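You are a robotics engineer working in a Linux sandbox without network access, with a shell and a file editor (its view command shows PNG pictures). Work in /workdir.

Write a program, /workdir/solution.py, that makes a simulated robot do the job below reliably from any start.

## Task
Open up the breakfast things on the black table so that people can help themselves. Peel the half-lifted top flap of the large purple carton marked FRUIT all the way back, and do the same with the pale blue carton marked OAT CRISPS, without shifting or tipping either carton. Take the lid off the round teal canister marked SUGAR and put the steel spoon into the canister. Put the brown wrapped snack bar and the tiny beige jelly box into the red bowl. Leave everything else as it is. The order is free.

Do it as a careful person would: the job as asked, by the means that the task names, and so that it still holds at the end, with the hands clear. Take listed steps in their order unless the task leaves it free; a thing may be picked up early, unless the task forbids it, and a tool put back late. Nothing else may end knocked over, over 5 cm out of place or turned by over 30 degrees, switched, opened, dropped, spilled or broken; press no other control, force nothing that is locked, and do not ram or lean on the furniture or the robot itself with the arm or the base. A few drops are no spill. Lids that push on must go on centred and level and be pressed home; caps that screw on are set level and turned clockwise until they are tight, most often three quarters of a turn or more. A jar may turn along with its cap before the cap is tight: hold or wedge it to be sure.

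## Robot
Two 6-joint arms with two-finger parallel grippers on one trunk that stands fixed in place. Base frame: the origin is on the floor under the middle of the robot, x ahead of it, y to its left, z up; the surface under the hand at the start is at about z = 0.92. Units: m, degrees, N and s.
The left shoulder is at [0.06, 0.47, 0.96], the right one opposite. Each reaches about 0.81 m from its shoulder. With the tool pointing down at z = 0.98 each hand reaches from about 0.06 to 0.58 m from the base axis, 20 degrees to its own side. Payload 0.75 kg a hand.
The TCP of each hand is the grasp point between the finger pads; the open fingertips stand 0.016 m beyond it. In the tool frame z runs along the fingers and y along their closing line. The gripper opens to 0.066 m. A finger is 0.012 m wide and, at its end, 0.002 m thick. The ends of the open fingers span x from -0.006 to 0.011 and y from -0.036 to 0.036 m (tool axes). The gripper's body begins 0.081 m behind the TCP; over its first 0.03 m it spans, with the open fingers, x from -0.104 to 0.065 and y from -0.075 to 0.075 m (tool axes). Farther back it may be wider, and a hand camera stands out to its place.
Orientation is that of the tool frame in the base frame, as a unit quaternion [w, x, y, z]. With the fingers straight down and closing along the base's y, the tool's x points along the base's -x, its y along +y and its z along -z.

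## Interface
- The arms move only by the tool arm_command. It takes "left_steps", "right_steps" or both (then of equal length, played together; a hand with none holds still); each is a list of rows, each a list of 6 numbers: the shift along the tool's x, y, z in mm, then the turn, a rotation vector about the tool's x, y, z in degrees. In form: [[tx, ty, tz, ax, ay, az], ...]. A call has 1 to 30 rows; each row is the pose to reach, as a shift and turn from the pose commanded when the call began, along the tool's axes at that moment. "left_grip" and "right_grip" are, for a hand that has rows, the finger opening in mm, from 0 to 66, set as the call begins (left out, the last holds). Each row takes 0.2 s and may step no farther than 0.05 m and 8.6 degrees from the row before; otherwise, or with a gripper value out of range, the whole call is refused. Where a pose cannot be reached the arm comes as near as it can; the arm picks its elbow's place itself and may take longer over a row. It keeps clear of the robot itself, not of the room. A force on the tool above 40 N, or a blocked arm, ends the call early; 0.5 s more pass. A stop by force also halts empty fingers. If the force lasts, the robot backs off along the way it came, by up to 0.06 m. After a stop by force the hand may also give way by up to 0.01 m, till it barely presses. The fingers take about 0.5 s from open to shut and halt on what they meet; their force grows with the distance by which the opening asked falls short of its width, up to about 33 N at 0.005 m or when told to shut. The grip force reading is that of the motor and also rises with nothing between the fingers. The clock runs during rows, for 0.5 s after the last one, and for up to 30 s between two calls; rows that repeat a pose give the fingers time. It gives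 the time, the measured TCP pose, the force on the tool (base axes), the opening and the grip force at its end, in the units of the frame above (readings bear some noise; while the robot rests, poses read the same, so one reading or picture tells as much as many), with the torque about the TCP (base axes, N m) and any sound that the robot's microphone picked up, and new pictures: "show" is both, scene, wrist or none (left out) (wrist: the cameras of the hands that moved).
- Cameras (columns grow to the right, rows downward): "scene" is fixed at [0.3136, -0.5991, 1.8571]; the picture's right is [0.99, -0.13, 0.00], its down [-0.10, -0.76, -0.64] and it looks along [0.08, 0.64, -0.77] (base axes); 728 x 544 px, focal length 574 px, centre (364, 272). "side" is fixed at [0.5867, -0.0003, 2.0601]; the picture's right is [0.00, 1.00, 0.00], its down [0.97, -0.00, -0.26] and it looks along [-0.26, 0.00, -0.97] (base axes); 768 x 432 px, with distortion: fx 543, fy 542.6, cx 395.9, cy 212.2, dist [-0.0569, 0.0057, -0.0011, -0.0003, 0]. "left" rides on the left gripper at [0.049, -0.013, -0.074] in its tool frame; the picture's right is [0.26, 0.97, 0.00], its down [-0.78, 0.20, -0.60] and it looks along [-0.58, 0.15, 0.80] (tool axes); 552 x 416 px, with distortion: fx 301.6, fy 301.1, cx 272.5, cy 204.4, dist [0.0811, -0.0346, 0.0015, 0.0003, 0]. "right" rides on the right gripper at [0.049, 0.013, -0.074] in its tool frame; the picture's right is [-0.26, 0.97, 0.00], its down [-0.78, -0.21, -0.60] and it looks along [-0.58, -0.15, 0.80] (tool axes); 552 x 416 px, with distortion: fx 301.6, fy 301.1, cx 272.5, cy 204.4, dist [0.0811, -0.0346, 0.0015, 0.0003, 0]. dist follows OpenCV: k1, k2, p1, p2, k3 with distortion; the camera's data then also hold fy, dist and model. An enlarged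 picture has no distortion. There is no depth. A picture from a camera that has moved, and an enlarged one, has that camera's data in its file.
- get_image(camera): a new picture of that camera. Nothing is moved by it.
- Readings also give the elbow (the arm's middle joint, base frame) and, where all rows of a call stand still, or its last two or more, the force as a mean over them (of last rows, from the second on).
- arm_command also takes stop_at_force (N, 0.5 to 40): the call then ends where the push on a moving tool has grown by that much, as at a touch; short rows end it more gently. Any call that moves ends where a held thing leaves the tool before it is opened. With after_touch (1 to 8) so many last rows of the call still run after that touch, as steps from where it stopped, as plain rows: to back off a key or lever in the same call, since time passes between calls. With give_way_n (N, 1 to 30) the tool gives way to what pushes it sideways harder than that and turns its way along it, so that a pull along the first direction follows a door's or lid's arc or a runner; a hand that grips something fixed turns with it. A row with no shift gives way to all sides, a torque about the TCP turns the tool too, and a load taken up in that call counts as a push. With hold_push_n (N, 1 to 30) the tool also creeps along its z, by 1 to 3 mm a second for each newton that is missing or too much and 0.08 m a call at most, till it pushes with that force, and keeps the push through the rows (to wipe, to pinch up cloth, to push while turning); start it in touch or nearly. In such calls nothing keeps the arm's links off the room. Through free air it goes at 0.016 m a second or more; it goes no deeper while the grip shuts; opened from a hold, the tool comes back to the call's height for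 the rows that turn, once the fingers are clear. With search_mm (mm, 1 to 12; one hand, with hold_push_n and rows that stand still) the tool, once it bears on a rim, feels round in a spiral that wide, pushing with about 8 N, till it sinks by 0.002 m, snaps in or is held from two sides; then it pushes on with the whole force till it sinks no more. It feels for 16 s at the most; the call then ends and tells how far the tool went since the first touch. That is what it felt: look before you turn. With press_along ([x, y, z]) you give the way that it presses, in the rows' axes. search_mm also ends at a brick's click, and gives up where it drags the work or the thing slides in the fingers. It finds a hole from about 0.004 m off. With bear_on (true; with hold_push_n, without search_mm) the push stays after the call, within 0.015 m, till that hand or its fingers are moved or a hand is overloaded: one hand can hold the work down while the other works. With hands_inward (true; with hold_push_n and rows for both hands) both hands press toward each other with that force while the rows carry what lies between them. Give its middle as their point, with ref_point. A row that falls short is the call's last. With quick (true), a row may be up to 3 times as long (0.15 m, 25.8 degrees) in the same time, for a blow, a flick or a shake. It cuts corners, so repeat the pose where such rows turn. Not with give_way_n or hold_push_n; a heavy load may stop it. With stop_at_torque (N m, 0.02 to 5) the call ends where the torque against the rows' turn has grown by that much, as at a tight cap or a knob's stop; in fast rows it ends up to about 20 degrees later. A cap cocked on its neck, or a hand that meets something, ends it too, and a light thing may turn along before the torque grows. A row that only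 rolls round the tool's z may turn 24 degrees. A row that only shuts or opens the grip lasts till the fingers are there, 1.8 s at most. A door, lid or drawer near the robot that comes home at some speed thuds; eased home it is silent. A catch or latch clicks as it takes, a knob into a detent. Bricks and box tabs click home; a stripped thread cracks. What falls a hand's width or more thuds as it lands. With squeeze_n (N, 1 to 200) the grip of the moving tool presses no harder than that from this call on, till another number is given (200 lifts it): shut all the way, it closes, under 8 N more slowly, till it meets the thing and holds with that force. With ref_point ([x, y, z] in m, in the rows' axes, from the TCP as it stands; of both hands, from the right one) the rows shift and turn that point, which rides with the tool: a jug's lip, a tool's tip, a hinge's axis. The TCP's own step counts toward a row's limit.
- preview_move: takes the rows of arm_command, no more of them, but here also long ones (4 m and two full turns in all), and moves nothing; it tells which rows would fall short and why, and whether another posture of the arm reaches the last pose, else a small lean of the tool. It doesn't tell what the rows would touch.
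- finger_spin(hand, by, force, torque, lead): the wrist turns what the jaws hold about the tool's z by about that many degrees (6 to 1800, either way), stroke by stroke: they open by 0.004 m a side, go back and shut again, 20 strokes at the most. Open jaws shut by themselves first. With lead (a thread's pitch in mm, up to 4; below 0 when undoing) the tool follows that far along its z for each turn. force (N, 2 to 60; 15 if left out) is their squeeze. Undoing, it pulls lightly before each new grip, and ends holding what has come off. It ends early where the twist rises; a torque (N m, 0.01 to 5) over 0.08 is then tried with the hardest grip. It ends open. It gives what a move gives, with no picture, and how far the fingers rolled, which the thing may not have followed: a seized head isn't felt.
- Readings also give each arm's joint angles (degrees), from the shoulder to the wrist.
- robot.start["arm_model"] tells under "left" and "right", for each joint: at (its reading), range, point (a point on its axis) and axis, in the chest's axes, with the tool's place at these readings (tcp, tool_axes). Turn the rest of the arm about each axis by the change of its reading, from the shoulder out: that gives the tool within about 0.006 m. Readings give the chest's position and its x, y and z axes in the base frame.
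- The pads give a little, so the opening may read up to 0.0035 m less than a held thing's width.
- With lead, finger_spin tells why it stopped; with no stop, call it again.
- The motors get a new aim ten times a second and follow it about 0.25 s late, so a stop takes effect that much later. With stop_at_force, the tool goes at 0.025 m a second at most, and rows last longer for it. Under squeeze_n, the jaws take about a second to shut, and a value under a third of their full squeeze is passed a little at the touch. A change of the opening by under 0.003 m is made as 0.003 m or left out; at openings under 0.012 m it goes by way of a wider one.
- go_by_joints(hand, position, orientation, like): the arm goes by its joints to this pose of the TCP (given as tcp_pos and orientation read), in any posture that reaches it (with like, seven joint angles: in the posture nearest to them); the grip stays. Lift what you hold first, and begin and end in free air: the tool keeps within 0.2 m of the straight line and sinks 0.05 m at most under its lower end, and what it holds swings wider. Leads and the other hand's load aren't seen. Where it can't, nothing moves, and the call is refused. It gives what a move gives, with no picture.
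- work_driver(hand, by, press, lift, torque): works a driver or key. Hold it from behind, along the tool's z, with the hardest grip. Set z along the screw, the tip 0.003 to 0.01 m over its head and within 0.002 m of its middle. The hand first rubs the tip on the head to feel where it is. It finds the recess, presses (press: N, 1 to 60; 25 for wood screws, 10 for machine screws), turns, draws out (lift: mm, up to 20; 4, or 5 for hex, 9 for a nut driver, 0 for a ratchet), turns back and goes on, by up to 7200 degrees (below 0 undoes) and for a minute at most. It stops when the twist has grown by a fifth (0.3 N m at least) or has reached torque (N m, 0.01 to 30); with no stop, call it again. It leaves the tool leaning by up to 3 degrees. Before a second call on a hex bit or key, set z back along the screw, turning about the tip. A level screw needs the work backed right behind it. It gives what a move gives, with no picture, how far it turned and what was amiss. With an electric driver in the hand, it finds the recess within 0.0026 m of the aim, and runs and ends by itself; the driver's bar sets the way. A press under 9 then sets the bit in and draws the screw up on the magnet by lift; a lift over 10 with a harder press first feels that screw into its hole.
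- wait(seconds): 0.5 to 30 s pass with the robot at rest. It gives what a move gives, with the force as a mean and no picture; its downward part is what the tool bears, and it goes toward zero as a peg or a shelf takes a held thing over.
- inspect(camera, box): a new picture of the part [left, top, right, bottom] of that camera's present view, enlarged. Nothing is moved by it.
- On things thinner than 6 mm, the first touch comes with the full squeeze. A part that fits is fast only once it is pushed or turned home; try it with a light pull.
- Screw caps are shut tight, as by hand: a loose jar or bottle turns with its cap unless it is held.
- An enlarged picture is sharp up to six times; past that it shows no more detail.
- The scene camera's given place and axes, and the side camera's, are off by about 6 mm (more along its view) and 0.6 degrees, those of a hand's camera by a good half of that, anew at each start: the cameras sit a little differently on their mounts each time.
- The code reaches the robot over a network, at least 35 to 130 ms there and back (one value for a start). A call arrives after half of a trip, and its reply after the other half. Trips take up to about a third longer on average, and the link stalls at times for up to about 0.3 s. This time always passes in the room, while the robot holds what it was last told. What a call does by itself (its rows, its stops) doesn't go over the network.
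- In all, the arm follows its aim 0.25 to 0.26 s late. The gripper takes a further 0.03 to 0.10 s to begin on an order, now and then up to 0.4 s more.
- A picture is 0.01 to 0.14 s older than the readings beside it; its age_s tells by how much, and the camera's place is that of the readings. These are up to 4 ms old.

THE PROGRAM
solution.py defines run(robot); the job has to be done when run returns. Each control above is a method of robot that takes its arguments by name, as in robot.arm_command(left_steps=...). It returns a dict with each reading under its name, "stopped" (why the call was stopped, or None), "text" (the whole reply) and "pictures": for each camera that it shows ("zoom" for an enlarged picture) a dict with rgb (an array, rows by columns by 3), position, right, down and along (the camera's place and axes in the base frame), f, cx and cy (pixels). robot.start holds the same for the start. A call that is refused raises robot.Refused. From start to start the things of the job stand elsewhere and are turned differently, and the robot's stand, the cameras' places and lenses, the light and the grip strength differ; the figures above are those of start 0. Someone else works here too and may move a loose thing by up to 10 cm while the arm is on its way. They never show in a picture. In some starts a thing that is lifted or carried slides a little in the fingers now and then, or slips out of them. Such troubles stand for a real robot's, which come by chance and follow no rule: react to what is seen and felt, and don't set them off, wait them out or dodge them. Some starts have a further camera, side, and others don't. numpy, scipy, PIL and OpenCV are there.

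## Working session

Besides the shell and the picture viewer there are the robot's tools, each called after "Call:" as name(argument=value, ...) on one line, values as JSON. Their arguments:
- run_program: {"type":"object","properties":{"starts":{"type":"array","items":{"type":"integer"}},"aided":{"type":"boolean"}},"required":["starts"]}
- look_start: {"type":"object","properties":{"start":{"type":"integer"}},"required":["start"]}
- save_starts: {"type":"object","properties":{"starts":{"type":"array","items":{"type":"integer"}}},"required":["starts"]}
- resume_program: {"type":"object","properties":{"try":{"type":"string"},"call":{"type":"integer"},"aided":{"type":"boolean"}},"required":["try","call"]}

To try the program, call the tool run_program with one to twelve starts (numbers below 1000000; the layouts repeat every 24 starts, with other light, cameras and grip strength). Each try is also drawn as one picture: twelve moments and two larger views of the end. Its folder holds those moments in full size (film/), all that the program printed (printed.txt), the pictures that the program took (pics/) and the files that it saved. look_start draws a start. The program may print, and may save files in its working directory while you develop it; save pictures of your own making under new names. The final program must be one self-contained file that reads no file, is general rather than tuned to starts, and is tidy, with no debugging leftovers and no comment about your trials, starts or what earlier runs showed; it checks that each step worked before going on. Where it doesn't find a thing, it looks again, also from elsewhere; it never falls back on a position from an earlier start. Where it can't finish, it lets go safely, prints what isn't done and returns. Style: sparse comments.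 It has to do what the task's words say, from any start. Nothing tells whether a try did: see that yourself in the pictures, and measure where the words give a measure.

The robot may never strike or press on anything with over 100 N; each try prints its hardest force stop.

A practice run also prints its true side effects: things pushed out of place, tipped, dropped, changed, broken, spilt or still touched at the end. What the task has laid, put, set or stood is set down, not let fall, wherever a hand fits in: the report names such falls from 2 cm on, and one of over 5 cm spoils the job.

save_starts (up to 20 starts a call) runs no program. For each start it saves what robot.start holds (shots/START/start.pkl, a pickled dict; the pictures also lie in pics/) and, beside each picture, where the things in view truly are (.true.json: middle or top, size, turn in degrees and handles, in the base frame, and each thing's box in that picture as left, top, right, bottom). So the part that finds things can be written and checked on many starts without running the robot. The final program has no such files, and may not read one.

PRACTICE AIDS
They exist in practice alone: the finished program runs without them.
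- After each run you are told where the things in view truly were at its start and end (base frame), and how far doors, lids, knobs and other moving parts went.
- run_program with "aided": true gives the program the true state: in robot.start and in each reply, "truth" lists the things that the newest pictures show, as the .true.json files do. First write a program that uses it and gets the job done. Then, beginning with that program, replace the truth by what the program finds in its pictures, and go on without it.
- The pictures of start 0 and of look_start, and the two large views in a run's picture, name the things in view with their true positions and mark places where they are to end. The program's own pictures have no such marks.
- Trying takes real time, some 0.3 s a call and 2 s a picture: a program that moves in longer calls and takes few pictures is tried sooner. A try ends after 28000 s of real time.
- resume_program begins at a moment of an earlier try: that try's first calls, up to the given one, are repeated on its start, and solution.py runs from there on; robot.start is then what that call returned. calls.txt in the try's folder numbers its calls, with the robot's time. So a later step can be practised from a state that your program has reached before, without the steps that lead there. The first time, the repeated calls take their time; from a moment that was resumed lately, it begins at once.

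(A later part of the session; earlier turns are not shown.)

Call:
run_program(starts=[112,113,114,115,116,117,118,119,120,121,122,123])

```text
start 112: the program ran to its end; ended at 416 s after 357 calls; force stops 0; side effects: none; picture: runs/035_start112/film.png
truly, at the start (base frame, m): pastry box flap middle [0.552, 0.115, 1.13], turned to 39.6 degrees (shut 0.0, open 170.0); oat cereal box flap middle [0.552, -0.135, 1.135], turned to 39.8 degrees (shut 0.0, open 170.0); canister middle [0.448, 0.057, 0.987], turned -175.0 degrees; spoon middle [0.335, 0.251, 0.929], turned 140.0 degrees; snack bar middle [0.453, -0.32, 0.931], turned -2.0 degrees; bowl middle [0.372, -0.104, 0.946], turned -6.0 degrees; jelly box middle [0.485, -0.383, 0.945], turned 67.0 degrees; sponge middle [0.57, -0.495, 0.936]; raisin box middle [0.347, -0.788, 0.987], turned 0.0 degrees; camera power brick middle [0.595, 0.385, 0.935], turned -90.0 degrees; shortbread box middle [0.583, -0.675, 0.957], turned -87.0 degrees; can of soup middle [0.478, -0.79, 0.975], turned -70.0 degrees; right table drawer middle [0.425, -0.58, 0.781], slid to 0.0 (shut 0.0, open 0.33); camera mains cord middle [0.416, 0.474, 0.761]; pastry pack middle [0.561, 0.169, 0.994], turned -90.0 degrees; oat cereal box middle [0.55, -0.135, 1.019], turned -90.0 degrees
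truly, at the end (base frame, m): pastry box flap middle [0.606, 0.115, 1.117], turned to 170.0 degrees (shut 0.0, open 170.0); oat cereal box flap middle [0.602, -0.135, 1.124], turned to 170.0 degrees (shut 0.0, open 170.0); canister middle [0.448, 0.057, 0.987], turned -175.0 degrees; spoon middle [0.452, 0.043, 1.007], turned 142.0 degrees; snack bar middle [0.37, -0.097, 0.963], turned 47.0 degrees; bowl middle [0.372, -0.103, 0.946], turned -5.0 degrees; jelly box middle [0.392, -0.119, 0.955], turned 52.0 degrees; lid middle [0.467, 0.304, 0.942], turned -155.0 degrees; sponge middle [0.57, -0.495, 0.936]; raisin box middle [0.347, -0.788, 0.987], turned 0.0 degrees; camera power brick middle [0.595, 0.385, 0.935], turned -90.0 degrees; shortbread box middle [0.583, -0.675, 0.957], turned -87.0 degrees; can of soup middle [0.478, -0.79, 0.975], turned -70.0 degrees; camera mains cord middle [0.416, 0.474, 0.761]; right table drawer middle [0.425, -0.58, 0.781], slid to 0.0 (shut 0.0, open 0.33); pastry pack middle [0.561, 0.169, 0.994], turned -90.0 degrees
truly, parts that move: pastry box flap turns from 0 (shut) to 170 (open) degrees: 39.6 at the start, 39.6 to 170 on the way, 170 at the end; oat cereal box flap turns from 0 (shut) to 170 (open) degrees: 39.8 at the start, 39.8 to 170 on the way, 170 at the end; right table drawer slides from 0 (shut) to 330 (open) mm: 0 at the start, 0 to 0 on the way, 0 at the end; left table drawer slides from 0 (shut) to 330 (open) mm: 0 at the start, 0 to 0 on the way, 0 at the end
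Setback: the spoon has slipped
All done.

start 113: the program ran to its end; ended at 423 s after 348 calls; force stops 0; side effects: none; picture: runs/035_start113/film.png
truly, at the start (base frame, m): pastry box flap middle [0.572, 0.13, 1.13], turned to 39.6 degrees (shut 0.0, open 170.0); oat cereal box flap middle [0.572, -0.12, 1.135], turned to 39.8 degrees (shut 0.0, open 170.0); canister middle [0.45, 0.082, 0.987], turned 177.0 degrees; spoon middle [0.399, 0.253, 0.929], turned 39.0 degrees; snack bar middle [0.372, -0.253, 0.931], turned 160.0 degrees; bowl middle [0.41, -0.09, 0.946], turned -90.0 degrees; jelly box middle [0.592, -0.272, 0.945], turned -64.0 degrees; raisin box middle [0.397, -0.738, 0.987], turned 0.0 degrees; sponge middle [0.62, -0.445, 0.936]; can of soup middle [0.528, -0.74, 0.975], turned -70.0 degrees; camera power brick middle [0.645, 0.435, 0.935], turned -90.0 degrees; shortbread box middle [0.633, -0.625, 0.957], turned -87.0 degrees; right table drawer middle [0.475, -0.53, 0.781], slid to 0.0 (shut 0.0, open 0.33); lid middle [0.45, 0.082, 1.063], turned 177.0 degrees; pastry pack middle [0.581, 0.184, 0.994], turned -90.0 degrees; camera mains cord middle [0.466, 0.524, 0.761]
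truly, at the end (base frame, m): pastry box flap middle [0.627, 0.13, 1.117], turned to 170.0 degrees (shut 0.0, open 170.0); oat cereal box flap middle [0.623, -0.12, 1.124], turned to 170.0 degrees (shut 0.0, open 170.0); canister middle [0.45, 0.082, 0.987], turned 177.0 degrees; spoon middle [0.466, 0.067, 1.009], turned 135.0 degrees; snack bar middle [0.406, -0.084, 0.962], turned -133.0 degrees; bowl middle [0.408, -0.089, 0.946], turned -91.0 degrees; jelly box middle [0.429, -0.11, 0.964], turned -140.0 degrees; lid middle [0.404, 0.417, 0.942], turned -144.0 degrees; raisin box middle [0.397, -0.738, 0.987], turned 0.0 degrees; sponge middle [0.62, -0.445, 0.936]; can of soup middle [0.528, -0.74, 0.975], turned -70.0 degrees; camera power brick middle [0.645, 0.435, 0.935], turned -90.0 degrees; pastry pack middle [0.559, 0.184, 0.994], turned -90.0 degrees; shortbread box middle [0.633, -0.625, 0.957], turned -87.0 degrees; right table drawer middle [0.475, -0.53, 0.781], slid to 0.0 (shut 0.0, open 0.33); pastry pack middle [0.581, 0.184, 0.994], turned -90.0 degrees
truly, parts that move: pastry box flap turns from 0 (shut) to 170 (open) degrees: 39.6 at the start, 39.6 to 170 on the way, 170 at the end; oat cereal box flap turns from 0 (shut) to 170 (open) degrees: 39.8 at the start, 39.8 to 170 on the way, 170 at the end; right table drawer slides from 0 (shut) to 330 (open) mm: 0 at the start, 0 to 0 on the way, 0 at the end; left table drawer slides from 0 (shut) to 330 (open) mm: 0 at the start, 0 to 0 on the way, 0 at the end
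All done.

start 114: the program ran to its end; ended at 582 s after 458 calls; force stops 0; side effects: none; picture: runs/035_start114/film.png
truly, at the start (base frame, m): pastry box flap middle [0.552, 0.157, 1.13], turned to 39.6 degrees (shut 0.0, open 170.0); oat cereal box flap middle [0.552, -0.093, 1.135], turned to 39.8 degrees (shut 0.0, open 170.0); canister middle [0.423, 0.093, 0.987], turned -168.0 degrees; spoon middle [0.347, 0.266, 0.929], turned -1.0 degrees; snack bar middle [0.359, -0.23, 0.931], turned 161.0 degrees; bowl middle [0.329, -0.099, 0.946], turned 94.0 degrees; jelly box middle [0.551, -0.311, 0.945], turned 104.0 degrees; sponge middle [0.57, -0.495, 0.936]; raisin box middle [0.347, -0.788, 0.987], turned 0.0 degrees; camera power brick middle [0.595, 0.385, 0.935], turned -90.0 degrees; shortbread box middle [0.583, -0.675, 0.957], turned -87.0 degrees; pastry pack middle [0.561, 0.211, 0.994], turned -90.0 degrees; can of soup middle [0.478, -0.79, 0.975], turned -70.0 degrees; lid middle [0.423, 0.093, 1.063], turned -168.0 degrees; right table drawer middle [0.425, -0.58, 0.781], slid to 0.0 (shut 0.0, open 0.33); camera mains cord middle [0.416, 0.474, 0.761]
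truly, at the end (base frame, m): pastry box flap middle [0.607, 0.157, 1.117], turned to 170.0 degrees (shut 0.0, open 170.0); oat cereal box flap middle [0.603, -0.093, 1.124], turned to 169.5 degrees (shut 0.0, open 170.0); canister middle [0.423, 0.093, 0.987], turned -168.0 degrees; spoon middle [0.441, 0.077, 1.01], turned 136.0 degrees; snack bar middle [0.337, -0.101, 0.963], turned 56.0 degrees; bowl middle [0.33, -0.1, 0.946], turned 94.0 degrees; jelly box middle [0.306, -0.081, 0.952], turned -128.0 degrees; lid middle [0.354, 0.38, 0.942], turned -148.0 degrees; sponge middle [0.57, -0.495, 0.936]; raisin box middle [0.347, -0.788, 0.987], turned 0.0 degrees; camera power brick middle [0.595, 0.385, 0.935], turned -90.0 degrees; pastry pack middle [0.539, 0.211, 0.994], turned -90.0 degrees; pastry pack middle [0.561, 0.211, 0.994], turned -90.0 degrees; shortbread box middle [0.583, -0.675, 0.957], turned -87.0 degrees; can of soup middle [0.478, -0.79, 0.975], turned -70.0 degrees; camera mains cord middle [0.416, 0.474, 0.761]
truly, parts that move: pastry box flap turns from 0 (shut) to 170 (open) degrees: 39.6 at the start, 39.6 to 170 on the way, 170 at the end; oat cereal box flap turns from 0 (shut) to 170 (open) degrees: 39.8 at the start, 39.8 to 169.5 on the way, 169.5 at the end; right table drawer slides from 0 (shut) to 330 (open) mm: 0 at the start, 0 to 0 on the way, 0 at the end; left table drawer slides from 0 (shut) to 330 (open) mm: 0 at the start, 0 to 0 on the way, 0 at the end
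Setback: the spoon has moved
Setback: the left arm stopped in row 5 (left hand): the held thing left the tool; the commanded pose is now the measured one
Setback: the left arm stopped in row 5 (left hand): the held thing left the tool; the commanded pose is now the measured one
All done.

start 115: the program ran to its end; ended at 511 s after 454 calls; force stops 0; side effects: none; picture: runs/035_start115/film.png
truly, at the start (base frame, m): pastry box flap middle [0.552, 0.14, 1.13], turned to 39.6 degrees (shut 0.0, open 170.0); oat cereal box flap middle [0.552, -0.11, 1.135], turned to 39.8 degrees (shut 0.0, open 170.0); canister middle [0.367, 0.075, 0.987], turned 75.0 degrees; spoon middle [0.446, 0.327, 0.929], turned 162.0 degrees; snack bar middle [0.425, -0.322, 0.931], turned -159.0 degrees; bowl middle [0.39, -0.08, 0.946], turned -90.0 degrees; jelly box middle [0.46, -0.2, 0.945], turned -119.0 degrees; raisin box middle [0.347, -0.588, 0.987], turned 0.0 degrees; can of soup middle [0.478, -0.59, 0.975], turned -70.0 degrees; rice cake box middle [0.365, -0.716, 1.005], turned -96.0 degrees; shortbread box middle [0.583, -0.475, 0.957], turned -87.0 degrees; camera power brick middle [0.595, 0.585, 0.935], turned -90.0 degrees; can of vegetables middle [0.52, -0.725, 0.961], turned -90.0 degrees; sponge middle [0.57, -0.295, 0.936]; pastry pack middle [0.539, 0.194, 0.994], turned -90.0 degrees; right table drawer middle [0.425, -0.38, 0.781], slid to 0.0 (shut 0.0, open 0.33)
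truly, at the end (base frame, m): pastry box flap middle [0.606, 0.14, 1.117], turned to 170.0 degrees (shut 0.0, open 170.0); oat cereal box flap middle [0.602, -0.11, 1.125], turned to 168.4 degrees (shut 0.0, open 170.0); canister middle [0.366, 0.075, 0.987], turned 75.0 degrees; spoon middle [0.384, 0.06, 1.011], turned 112.0 degrees; snack bar middle [0.387, -0.075, 0.963], turned -132.0 degrees; bowl middle [0.39, -0.08, 0.946], turned -90.0 degrees; jelly box middle [0.41, -0.099, 0.963], turned -135.0 degrees; raisin box middle [0.347, -0.588, 0.987], turned 0.0 degrees; can of soup middle [0.478, -0.59, 0.975], turned -70.0 degrees; rice cake box middle [0.365, -0.716, 1.005], turned -96.0 degrees; lid middle [0.357, 0.23, 0.942], turned 95.0 degrees; shortbread box middle [0.583, -0.475, 0.957], turned -87.0 degrees; camera power brick middle [0.595, 0.585, 0.935], turned -90.0 degrees; can of vegetables middle [0.52, -0.725, 0.961], turned -90.0 degrees; sponge middle [0.57, -0.295, 0.936]; pastry pack middle [0.539, 0.194, 0.994], turned -90.0 degrees
truly, parts that move: pastry box flap turns from 0 (shut) to 170 (open) degrees: 39.6 at the start, 39.6 to 170 on the way, 170 at the end; oat cereal box flap turns from 0 (shut) to 170 (open) degrees: 39.8 at the start, 39.8 to 168.4 on the way, 168.4 at the end; right table drawer slides from 0 (shut) to 330 (open) mm: 0 at the start, 0 to 0 on the way, 0 at the end; left table drawer slides from 0 (shut) to 330 (open) mm: 0 at the start, 0 to 0 on the way, 0 at the end
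Setback: there is no way to put the spoon down
Setback: the left arm stopped in row 5 (left hand): the held thing left the tool; the commanded pose is now the measured one
Setback: the spoon has turned in the fingers
All done.

start 116: the program ran to its end; ended at 455 s after 350 calls; force stops 1, the hardest at 40 N; side effects: none; picture: runs/035_start116/film.png
truly, at the start (base frame, m): pastry box flap middle [0.552, 0.119, 1.13], turned to 39.6 degrees (shut 0.0, open 170.0); oat cereal box flap middle [0.552, -0.131, 1.135], turned to 39.8 degrees (shut 0.0, open 170.0); canister middle [0.372, 0.051, 0.987], turned -102.0 degrees; spoon middle [0.314, 0.237, 0.929], turned 63.0 degrees; snack bar middle [0.411, -0.335, 0.931], turned -76.0 degrees; bowl middle [0.408, -0.126, 0.946], turned 80.0 degrees; jelly box middle [0.623, -0.27, 0.945], turned -72.0 degrees; raisin box middle [0.347, -0.688, 0.987], turned 0.0 degrees; can of soup middle [0.478, -0.69, 0.975], turned -70.0 degrees; sponge middle [0.57, -0.395, 0.936]; shortbread box middle [0.583, -0.575, 0.957], turned -87.0 degrees; camera power brick middle [0.595, 0.485, 0.935], turned -90.0 degrees; rice cake box middle [0.365, -0.816, 1.005], turned -96.0 degrees; right table drawer middle [0.425, -0.48, 0.781], slid to 0.0 (shut 0.0, open 0.33); camera mains cord middle [0.416, 0.574, 0.761]; pastry pack middle [0.561, 0.173, 0.994], turned -90.0 degrees
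truly, at the end (base frame, m): pastry box flap middle [0.605, 0.114, 1.117], turned to 170.0 degrees (shut 0.0, open 170.0); oat cereal box flap middle [0.603, -0.131, 1.124], turned to 170.0 degrees (shut 0.0, open 170.0); canister middle [0.371, 0.051, 0.987], turned -102.0 degrees; spoon middle [0.39, 0.028, 1.013], turned 120.0 degrees; snack bar middle [0.405, -0.123, 0.961], turned -130.0 degrees; bowl middle [0.406, -0.125, 0.946], turned 87.0 degrees; jelly box middle [0.43, -0.144, 0.959], turned -137.0 degrees; raisin box middle [0.347, -0.688, 0.987], turned 0.0 degrees; can of soup middle [0.478, -0.69, 0.975], turned -70.0 degrees; sponge middle [0.57, -0.395, 0.936]; shortbread box middle [0.583, -0.575, 0.957], turned -87.0 degrees; camera power brick middle [0.595, 0.485, 0.935], turned -90.0 degrees; rice cake box middle [0.365, -0.816, 1.005], turned -96.0 degrees; right table drawer middle [0.425, -0.48, 0.781], slid to 0.0 (shut 0.0, open 0.33); pastry pack middle [0.537, 0.169, 0.994], turned -90.0 degrees; camera mains cord middle [0.416, 0.574, 0.761]
truly, parts that move: pastry box flap turns from 0 (shut) to 170 (open) degrees: 39.6 at the start, 39.6 to 170 on the way, 170 at the end; oat cereal box flap turns from 0 (shut) to 170 (open) degrees: 39.8 at the start, 39.8 to 170 on the way, 170 at the end; right table drawer slides from 0 (shut) to 330 (open) mm: 0 at the start, 0 to 0 on the way, 0 at the end; left table drawer slides from 0 (shut) to 330 (open) mm: 0 at the start, 0 to 0 on the way, 0 at the end
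Setback: the left arm stopped in row 13 (left hand): the force on the tool passed its limit at 40 N (the readings are from after the stop); the commanded pose is now the measured one
All done.

start 117: the program ran to its end; ended at 481 s after 400 calls; force stops 0; side effects: none; picture: runs/035_start117/film.png
truly, at the start (base frame, m): pastry box flap middle [0.602, 0.149, 1.13], turned to 39.6 degrees (shut 0.0, open 170.0); oat cereal box flap middle [0.602, -0.101, 1.135], turned to 39.8 degrees (shut 0.0, open 170.0); canister middle [0.385, 0.081, 0.987], turned 176.0 degrees; spoon middle [0.4, 0.25, 0.929], turned 153.0 degrees; snack bar middle [0.397, -0.324, 0.931], turned 137.0 degrees; bowl middle [0.446, -0.09, 0.946], turned -167.0 degrees; jelly box middle [0.671, -0.203, 0.945], turned 8.0 degrees; sponge middle [0.62, -0.545, 0.936]; lid middle [0.385, 0.081, 1.063], turned 176.0 degrees; raisin box middle [0.397, -0.838, 0.987], turned 0.0 degrees; pastry pack middle [0.589, 0.203, 0.994], turned -90.0 degrees; camera power brick middle [0.645, 0.335, 0.935], turned -90.0 degrees; camera mains cord middle [0.466, 0.424, 0.761]; pastry pack middle [0.611, 0.203, 0.994], turned -90.0 degrees; right table drawer middle [0.475, -0.63, 0.781], slid to 0.0 (shut 0.0, open 0.33)
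truly, at the end (base frame, m): pastry box flap middle [0.657, 0.149, 1.117], turned to 170.0 degrees (shut 0.0, open 170.0); oat cereal box flap middle [0.653, -0.101, 1.124], turned to 170.0 degrees (shut 0.0, open 170.0); canister middle [0.386, 0.082, 0.987], turned 176.0 degrees; spoon middle [0.364, 0.076, 1.008], turned -5.0 degrees; snack bar middle [0.445, -0.093, 0.963], turned -135.0 degrees; bowl middle [0.446, -0.09, 0.946], turned -167.0 degrees; jelly box middle [0.422, -0.071, 0.965], turned 46.0 degrees; lid middle [0.448, 0.343, 0.942], turned -164.0 degrees; sponge middle [0.62, -0.545, 0.936]; raisin box middle [0.397, -0.838, 0.987], turned 0.0 degrees; pastry pack middle [0.589, 0.203, 0.994], turned -90.0 degrees; camera mains cord middle [0.466, 0.424, 0.761]; camera power brick middle [0.645, 0.335, 0.935], turned -90.0 degrees; pastry pack middle [0.611, 0.203, 0.994], turned -90.0 degrees
truly, parts that move: pastry box flap turns from 0 (shut) to 170 (open) degrees: 39.6 at the start, 39.6 to 170 on the way, 170 at the end; oat cereal box flap turns from 0 (shut) to 170 (open) degrees: 39.8 at the start, 39.8 to 170 on the way, 170 at the end; right table drawer slides from 0 (shut) to 330 (open) mm: 0 at the start, 0 to 0 on the way, 0 at the end; left table drawer slides from 0 (shut) to 330 (open) mm: 0 at the start, 0 to 0 on the way, 0 at the end
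All done.

start 118: the program ran to its end; ended at 456 s after 375 calls; force stops 0; side effects: none; picture: runs/035_start118/film.png
truly, at the start (base frame, m): pastry box flap middle [0.552, 0.184, 1.13], turned to 39.6 degrees (shut 0.0, open 170.0); oat cereal box flap middle [0.552, -0.066, 1.135], turned to 39.8 degrees (shut 0.0, open 170.0); canister middle [0.442, 0.108, 0.987], turned -6.0 degrees; spoon middle [0.41, 0.274, 0.929], turned 46.0 degrees; snack bar middle [0.402, -0.305, 0.931], turned 38.0 degrees; bowl middle [0.426, -0.059, 0.946], turned -80.0 degrees; jelly box middle [0.5, -0.227, 0.945], turned -80.0 degrees; sponge middle [0.57, -0.495, 0.936]; raisin box middle [0.347, -0.788, 0.987], turned 0.0 degrees; pastry pack middle [0.539, 0.238, 0.994], turned -90.0 degrees; camera power brick middle [0.595, 0.385, 0.935], turned -90.0 degrees; pastry pack middle [0.561, 0.238, 0.994], turned -90.0 degrees; lid middle [0.442, 0.108, 1.063], turned -6.0 degrees; shortbread box middle [0.583, -0.675, 0.957], turned -87.0 degrees; can of soup middle [0.478, -0.79, 0.975], turned -70.0 degrees; pastry box middle [0.55, 0.184, 1.015], turned -90.0 degrees
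truly, at the end (base frame, m): pastry box flap middle [0.607, 0.184, 1.117], turned to 170.0 degrees (shut 0.0, open 170.0); oat cereal box flap middle [0.602, -0.066, 1.124], turned to 170.0 degrees (shut 0.0, open 170.0); canister middle [0.442, 0.108, 0.987], turned -6.0 degrees; spoon middle [0.464, 0.092, 1.012], turned 171.0 degrees; snack bar middle [0.426, -0.056, 0.963], turned 43.0 degrees; bowl middle [0.426, -0.058, 0.946], turned -80.0 degrees; jelly box middle [0.446, -0.081, 0.963], turned -135.0 degrees; lid middle [0.348, 0.381, 0.942], turned 14.0 degrees; sponge middle [0.57, -0.495, 0.936]; raisin box middle [0.347, -0.788, 0.987], turned 0.0 degrees; pastry pack middle [0.539, 0.238, 0.994], turned -90.0 degrees; camera power brick middle [0.595, 0.385, 0.935], turned -90.0 degrees; pastry pack middle [0.561, 0.238, 0.994], turned -90.0 degrees; shortbread box middle [0.583, -0.675, 0.957], turned -87.0 degrees; can of soup middle [0.478, -0.79, 0.975], turned -70.0 degrees; pastry box middle [0.55, 0.184, 1.015], turned -90.0 degrees
truly, parts that move: pastry box flap turns from 0 (shut) to 170 (open) degrees: 39.6 at the start, 39.6 to 170 on the way, 170 at the end; oat cereal box flap turns from 0 (shut) to 170 (open) degrees: 39.8 at the start, 39.8 to 170 on the way, 170 at the end; right table drawer slides from 0 (shut) to 330 (open) mm: 0 at the start, 0 to 0 on the way, 0 at the end; left table drawer slides from 0 (shut) to 330 (open) mm: 0 at the start, 0 to 0 on the way, 0 at the end
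Setback: the canister is not in view
All done.

start 119: the program ran to its end; ended at 418 s after 353 calls; force stops 0; side effects: none; picture: runs/035_start119/film.png
truly, at the start (base frame, m): pastry box flap middle [0.552, 0.096, 1.13], turned to 39.6 degrees (shut 0.0, open 170.0); oat cereal box flap middle [0.552, -0.154, 1.135], turned to 39.8 degrees (shut 0.0, open 170.0); canister middle [0.389, 0.038, 0.987], turned -171.0 degrees; spoon middle [0.369, 0.174, 0.929], turned 23.0 degrees; snack bar middle [0.312, -0.378, 0.931], turned 89.0 degrees; bowl middle [0.353, -0.133, 0.946], turned 80.0 degrees; jelly box middle [0.589, -0.309, 0.945], turned 173.0 degrees; sponge middle [0.57, -0.595, 0.936]; camera power brick middle [0.595, 0.285, 0.935], turned -90.0 degrees; camera mains cord middle [0.416, 0.374, 0.761]; oat cereal box middle [0.55, -0.154, 1.019], turned -90.0 degrees; pastry pack middle [0.539, 0.15, 0.994], turned -90.0 degrees; pastry pack middle [0.561, 0.15, 0.994], turned -90.0 degrees; right table drawer middle [0.425, -0.68, 0.781], slid to 0.0 (shut 0.0, open 0.33)
truly, at the end (base frame, m): pastry box flap middle [0.606, 0.096, 1.119], turned to 167.4 degrees (shut 0.0, open 170.0); oat cereal box flap middle [0.602, -0.154, 1.124], turned to 170.0 degrees (shut 0.0, open 170.0); canister middle [0.389, 0.038, 0.987], turned -170.0 degrees; spoon middle [0.391, 0.025, 1.004], turned 152.0 degrees; snack bar middle [0.354, -0.132, 0.961], turned 42.0 degrees; bowl middle [0.353, -0.133, 0.946], turned 81.0 degrees; jelly box middle [0.373, -0.157, 0.966], turned -138.0 degrees; lid middle [0.35, 0.285, 0.942], turned -150.0 degrees; sponge middle [0.57, -0.595, 0.936]; camera power brick middle [0.595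, 0.285, 0.935], turned -90.0 degrees; camera mains cord middle [0.416, 0.374, 0.761]; oat cereal box middle [0.55, -0.154, 1.019], turned -90.0 degrees; pastry pack middle [0.539, 0.15, 0.994], turned -90.0 degrees; pastry pack middle [0.561, 0.15, 0.994], turned -90.0 degrees
truly, parts that move: pastry box flap turns from 0 (shut) to 170 (open) degrees: 39.6 at the start, 39.6 to 167.4 on the way, 167.4 at the end; oat cereal box flap turns from 0 (shut) to 170 (open) degrees: 39.8 at the start, 39.8 to 170 on the way, 170 at the end; right table drawer slides from 0 (shut) to 330 (open) mm: 0 at the start, 0 to 0 on the way, 0 at the end; left table drawer slides from 0 (shut) to 330 (open) mm: 0 at the start, 0 to 0 on the way, 0 at the end
All done.

start 120: the program ran to its end; ended at 333 s after 287 calls; force stops 0; side effects: none; picture: runs/035_start120/film.png
truly, at the start (base frame, m): pastry box flap middle [0.552, 0.208, 1.13], turned to 39.6 degrees (shut 0.0, open 170.0); oat cereal box flap middle [0.552, -0.042, 1.135], turned to 39.8 degrees (shut 0.0, open 170.0); canister middle [0.386, 0.162, 0.987], turned 76.0 degrees; spoon middle [0.343, 0.324, 0.929], turned 164.0 degrees; snack bar middle [0.341, -0.225, 0.931], turned 60.0 degrees; bowl middle [0.364, -0.055, 0.946], turned 172.0 degrees; jelly box middle [0.565, -0.3, 0.945], turned -176.0 degrees; lid middle [0.386, 0.162, 1.063], turned 76.0 degrees; sponge middle [0.57, -0.495, 0.936]; pastry pack middle [0.539, 0.262, 0.994], turned -90.0 degrees; raisin box middle [0.347, -0.788, 0.987], turned 0.0 degrees; pastry pack middle [0.561, 0.262, 0.994], turned -90.0 degrees; camera power brick middle [0.595, 0.385, 0.935], turned -90.0 degrees; pastry box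 middle [0.55, 0.208, 1.015], turned -90.0 degrees; shortbread box middle [0.583, -0.675, 0.957], turned -87.0 degrees; can of soup middle [0.478, -0.79, 0.975], turned -70.0 degrees
truly, at the end (base frame, m): pastry box flap middle [0.607, 0.208, 1.117], turned to 170.0 degrees (shut 0.0, open 170.0); oat cereal box flap middle [0.602, -0.042, 1.124], turned to 170.0 degrees (shut 0.0, open 170.0); canister middle [0.386, 0.162, 0.987], turned 76.0 degrees; spoon middle [0.343, 0.324, 0.929], turned 164.0 degrees; snack bar middle [0.36, -0.049, 0.962], turned 57.0 degrees; bowl middle [0.364, -0.052, 0.946], turned 173.0 degrees; jelly box middle [0.388, -0.069, 0.952], turned -124.0 degrees; lid middle [0.406, 0.393, 0.942], turned 97.0 degrees; sponge middle [0.57, -0.495, 0.936]; pastry pack middle [0.539, 0.262, 0.994], turned -90.0 degrees; raisin box middle [0.347, -0.788, 0.987], turned 0.0 degrees; pastry pack middle [0.561, 0.262, 0.994], turned -90.0 degrees; camera power brick middle [0.595, 0.385, 0.935], turned -90.0 degrees; pastry box middle [0.55, 0.208, 1.015], turned -90.0 degrees; shortbread box middle [0.583, -0.675, 0.957], turned -87.0 degrees; can of soup middle [0.478, -0.79, 0.975], turned -70.0 degrees
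truly, parts that move: pastry box flap turns from 0 (shut) to 170 (open) degrees: 39.6 at the start, 39.6 to 170 on the way, 170 at the end; oat cereal box flap turns from 0 (shut) to 170 (open) degrees: 39.8 at the start, 39.8 to 170 on the way, 170 at the end; right table drawer slides from 0 (shut) to 330 (open) mm: 0 at the start, 0 to 0 on the way, 0 at the end; left table drawer slides from 0 (shut) to 330 (open) mm: 0 at the start, 0 to 0 on the way, 0 at the end
Setback: neither arm can get at the spoon
Setback: neither arm can get at the spoon
Setback: neither arm can get at the spoon
Not done: spoon into the canister.

start 121: the program ran to its end; ended at 710 s after 591 calls; force stops 0; side effects: oat box tipped; oat box was pushed out of place; oat box flap was not taken as far as it goes; picture: runs/035_start121/film.png
truly, at the start (base frame, m): pastry box flap middle [0.552, 0.216, 1.13], turned to 39.6 degrees (shut 0.0, open 170.0); oat cereal box flap middle [0.552, -0.034, 1.135], turned to 39.8 degrees (shut 0.0, open 170.0); canister middle [0.364, 0.15, 0.987], turned -11.0 degrees; spoon middle [0.357, 0.392, 0.929], turned -130.0 degrees; snack bar middle [0.37, -0.167, 0.931], turned -13.0 degrees; bowl middle [0.357, -0.012, 0.946], turned -86.0 degrees; jelly box middle [0.434, -0.291, 0.945], turned 28.0 degrees; raisin box middle [0.347, -0.688, 0.987], turned 0.0 degrees; can of soup middle [0.478, -0.69, 0.975], turned -70.0 degrees; lid middle [0.364, 0.15, 1.063], turned -11.0 degrees; pastry pack middle [0.539, 0.27, 0.994], turned -90.0 degrees; sponge middle [0.57, -0.395, 0.936]; shortbread box middle [0.583, -0.575, 0.957], turned -87.0 degrees; pastry pack middle [0.561, 0.27, 0.994], turned -90.0 degrees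; camera power brick middle [0.595, 0.485, 0.935], turned -90.0 degrees; rice cake box middle [0.365, -0.816, 1.005], turned -96.0 degrees
truly, at the end (base frame, m): pastry box flap middle [0.606, 0.216, 1.117], turned to 170.0 degrees (shut 0.0, open 170.0); oat cereal box flap middle [0.78, -0.002, 0.944], turned to 34.3 degrees (shut 0.0, open 170.0); canister middle [0.364, 0.15, 0.987], turned -10.0 degrees; spoon middle [0.38, 0.134, 1.01], turned 135.0 degrees; snack bar middle [0.357, -0.016, 0.962], turned -121.0 degrees; bowl middle [0.357, -0.012, 0.946], turned -85.0 degrees; jelly box middle [0.331, 0.001, 0.963], turned 59.0 degrees; raisin box middle [0.347, -0.688, 0.987], turned 0.0 degrees; lid middle [0.441, 0.302, 0.942], turned -30.0 degrees; can of soup middle [0.478, -0.69, 0.975], turned -70.0 degrees; pastry pack middle [0.539, 0.27, 0.994], turned -90.0 degrees; sponge middle [0.57, -0.395, 0.936]; shortbread box middle [0.583, -0.575, 0.957], turned -87.0 degrees; pastry pack middle [0.561, 0.27, 0.994], turned -90.0 degrees; camera power brick middle [0.595, 0.485, 0.935], turned -90.0 degrees; rice cake box middle [0.365, -0.816, 1.005], turned -96.0 degrees
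truly, parts that move: pastry box flap turns from 0 (shut) to 170 (open) degrees: 39.6 at the start, 39.6 to 170 on the way, 170 at the end; oat cereal box flap turns from 0 (shut) to 170 (open) degrees: 39.8 at the start, 19.2 to 78.5 on the way, 34.3 at the end; right table drawer slides from 0 (shut) to 330 (open) mm: 0 at the start, 0 to 0 on the way, 0 at the end; left table drawer slides from 0 (shut) to 330 (open) mm: 0 at the start, 0 to 0 on the way, 0 at the end
Setback: the right arm stopped in row 5 (right hand): the held thing left the tool; the commanded pose is now the measured one
Setback: the oat has moved
Setback: neither arm can get at the oat
Setback: neither arm can get at the oat
Setback: neither arm can get at the oat
Not done: flap of the oat carton.

start 122: the program ran to its end; ended at 427 s after 346 calls; force stops 0; side effects: none; picture: runs/035_start122/film.png
truly, at the start (base frame, m): pastry box flap middle [0.552, 0.214, 1.13], turned to 39.6 degrees (shut 0.0, open 170.0); oat cereal box flap middle [0.552, -0.036, 1.135], turned to 39.8 degrees (shut 0.0, open 170.0); canister middle [0.434, 0.149, 0.987], turned -89.0 degrees; spoon middle [0.444, 0.359, 0.929], turned -91.0 degrees; snack bar middle [0.345, -0.193, 0.931], turned 74.0 degrees; bowl middle [0.376, -0.009, 0.946], turned 172.0 degrees; jelly box middle [0.566, -0.304, 0.945], turned 17.0 degrees; raisin box middle [0.347, -0.688, 0.987], turned 0.0 degrees; can of soup middle [0.478, -0.69, 0.975], turned -70.0 degrees; sponge middle [0.57, -0.395, 0.936]; lid middle [0.434, 0.149, 1.063], turned -89.0 degrees; shortbread box middle [0.583, -0.575, 0.957], turned -87.0 degrees; pastry pack middle [0.561, 0.268, 0.994], turned -90.0 degrees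; camera power brick middle [0.595, 0.485, 0.935], turned -90.0 degrees; rice cake box middle [0.365, -0.816, 1.005], turned -96.0 degrees; pastry box middle [0.55, 0.214, 1.015], turned -90.0 degrees
truly, at the end (base frame, m): pastry box flap middle [0.606, 0.214, 1.118], turned to 168.8 degrees (shut 0.0, open 170.0); oat cereal box flap middle [0.603, -0.036, 1.125], turned to 168.1 degrees (shut 0.0, open 170.0); canister middle [0.433, 0.148, 0.987], turned -89.0 degrees; spoon middle [0.452, 0.129, 1.011], turned 136.0 degrees; snack bar middle [0.382, -0.01, 0.962], turned 58.0 degrees; bowl middle [0.378, -0.011, 0.946], turned 174.0 degrees; jelly box middle [0.354, 0.005, 0.962], turned 58.0 degrees; lid middle [0.349, 0.482, 0.942], turned -50.0 degrees; raisin box middle [0.347, -0.688, 0.987], turned 0.0 degrees; can of soup middle [0.478, -0.69, 0.975], turned -70.0 degrees; pastry pack middle [0.539, 0.268, 0.994], turned -90.0 degrees; sponge middle [0.57, -0.395, 0.936]; shortbread box middle [0.583, -0.575, 0.957], turned -87.0 degrees; pastry pack middle [0.561, 0.268, 0.994], turned -90.0 degrees; camera power brick middle [0.595, 0.485, 0.935], turned -90.0 degrees; rice cake box middle [0.365, -0.816, 1.005], turned -96.0 degrees
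truly, parts that move: pastry box flap turns from 0 (shut) to 170 (open) degrees: 39.6 at the start, 39.6 to 168.8 on the way, 168.8 at the end; oat cereal box flap turns from 0 (shut) to 170 (open) degrees: 39.8 at the start, 39.8 to 168.1 on the way, 168.1 at the end; right table drawer slides from 0 (shut) to 330 (open) mm: 0 at the start, 0 to 0 on the way, 0 at the end; left table drawer slides from 0 (shut) to 330 (open) mm: 0 at the start, 0 to 0 on the way, 0 at the end
All done.

start 123: the program ran to its end; ended at 426 s after 349 calls; force stops 0; side effects: none; picture: runs/035_start123/film.png
truly, at the start (base frame, m): pastry box flap middle [0.552, 0.194, 1.13], turned to 39.6 degrees (shut 0.0, open 170.0); oat cereal box flap middle [0.552, -0.056, 1.135], turned to 39.8 degrees (shut 0.0, open 170.0); canister middle [0.417, 0.153, 0.987], turned 3.0 degrees; spoon middle [0.401, 0.288, 0.929], turned 4.0 degrees; snack bar middle [0.314, -0.204, 0.931], turned -140.0 degrees; bowl middle [0.384, -0.049, 0.946], turned 166.0 degrees; jelly box middle [0.606, -0.251, 0.945], turned 79.0 degrees; sponge middle [0.57, -0.495, 0.936]; lid middle [0.417, 0.153, 1.063], turned 3.0 degrees; raisin box middle [0.347, -0.788, 0.987], turned 0.0 degrees; pastry pack middle [0.539, 0.248, 0.994], turned -90.0 degrees; camera power brick middle [0.595, 0.385, 0.935], turned -90.0 degrees; pastry pack middle [0.561, 0.248, 0.994], turned -90.0 degrees; shortbread box middle [0.583, -0.675, 0.957], turned -87.0 degrees; pastry box middle [0.55, 0.194, 1.015], turned -90.0 degrees; can of soup middle [0.478, -0.79, 0.975], turned -70.0 degrees
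truly, at the end (base frame, m): pastry box flap middle [0.607, 0.194, 1.117], turned to 170.0 degrees (shut 0.0, open 170.0); oat cereal box flap middle [0.602, -0.056, 1.124], turned to 169.4 degrees (shut 0.0, open 170.0); canister middle [0.418, 0.154, 0.987], turned 3.0 degrees; spoon middle [0.434, 0.14, 1.009], turned 133.0 degrees; snack bar middle [0.383, -0.043, 0.962], turned -133.0 degrees; bowl middle [0.383, -0.047, 0.946], turned 166.0 degrees; jelly box middle [0.408, -0.066, 0.952], turned 51.0 degrees; lid middle [0.35, 0.395, 0.942], turned 23.0 degrees; sponge middle [0.57, -0.495, 0.936]; raisin box middle [0.347, -0.788, 0.987], turned 0.0 degrees; pastry pack middle [0.539, 0.248, 0.994], turned -90.0 degrees; pastry pack middle [0.561, 0.248, 0.994], turned -90.0 degrees; camera power brick middle [0.595, 0.385, 0.935], turned -90.0 degrees; pastry box middle [0.55, 0.194, 1.015], turned -90.0 degrees; shortbread box middle [0.583, -0.675, 0.957], turned -87.0 degrees; can of soup middle [0.478, -0.79, 0.975], turned -70.0 degrees
truly, parts that move: pastry box flap turns from 0 (shut) to 170 (open) degrees: 39.6 at the start, 39.6 to 170 on the way, 170 at the end; oat cereal box flap turns from 0 (shut) to 170 (open) degrees: 39.8 at the start, 39.8 to 169.4 on the way, 169.4 at the end; right table drawer slides from 0 (shut) to 330 (open) mm: 0 at the start, 0 to 0 on the way, 0 at the end; left table drawer slides from 0 (shut) to 330 (open) mm: 0 at the start, 0 to 0 on the way, 0 at the end
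All done.
```

```bash
cd /workdir && ls && ls runs | tail -15 && wc -l src/* && ls runs/035_start121 && cat runs/035_start121/printed.txt
```

```text
__pycache__
dev
pics
runs
shots
solution.py
src
start0
view
034_start14
034_start21
034_start8
035_start112
035_start113
035_start114
035_start115
035_start116
035_start117
035_start118
035_start119
035_start120
035_start121
035_start122
035_start123
  100 src/a_head.py
  115 src/b_things.py
  183 src/c_view.py
  110 src/d_find.py
   52 src/e_kinematics.py
  296 src/f_arm.py
  246 src/g_world.py
  212 src/h_plan.py
  378 src/i_job.py
 1692 total
calls.txt
film
film.png
pics
printed.txt
solution.py
Setback: the right arm stopped in row 5 (right hand): the held thing left the tool; the commanded pose is now the measured one
Setback: the oat has moved
Setback: neither arm can get at the oat
Setback: neither arm can get at the oat
Setback: neither arm can get at the oat
Not done: flap of the oat carton.
```

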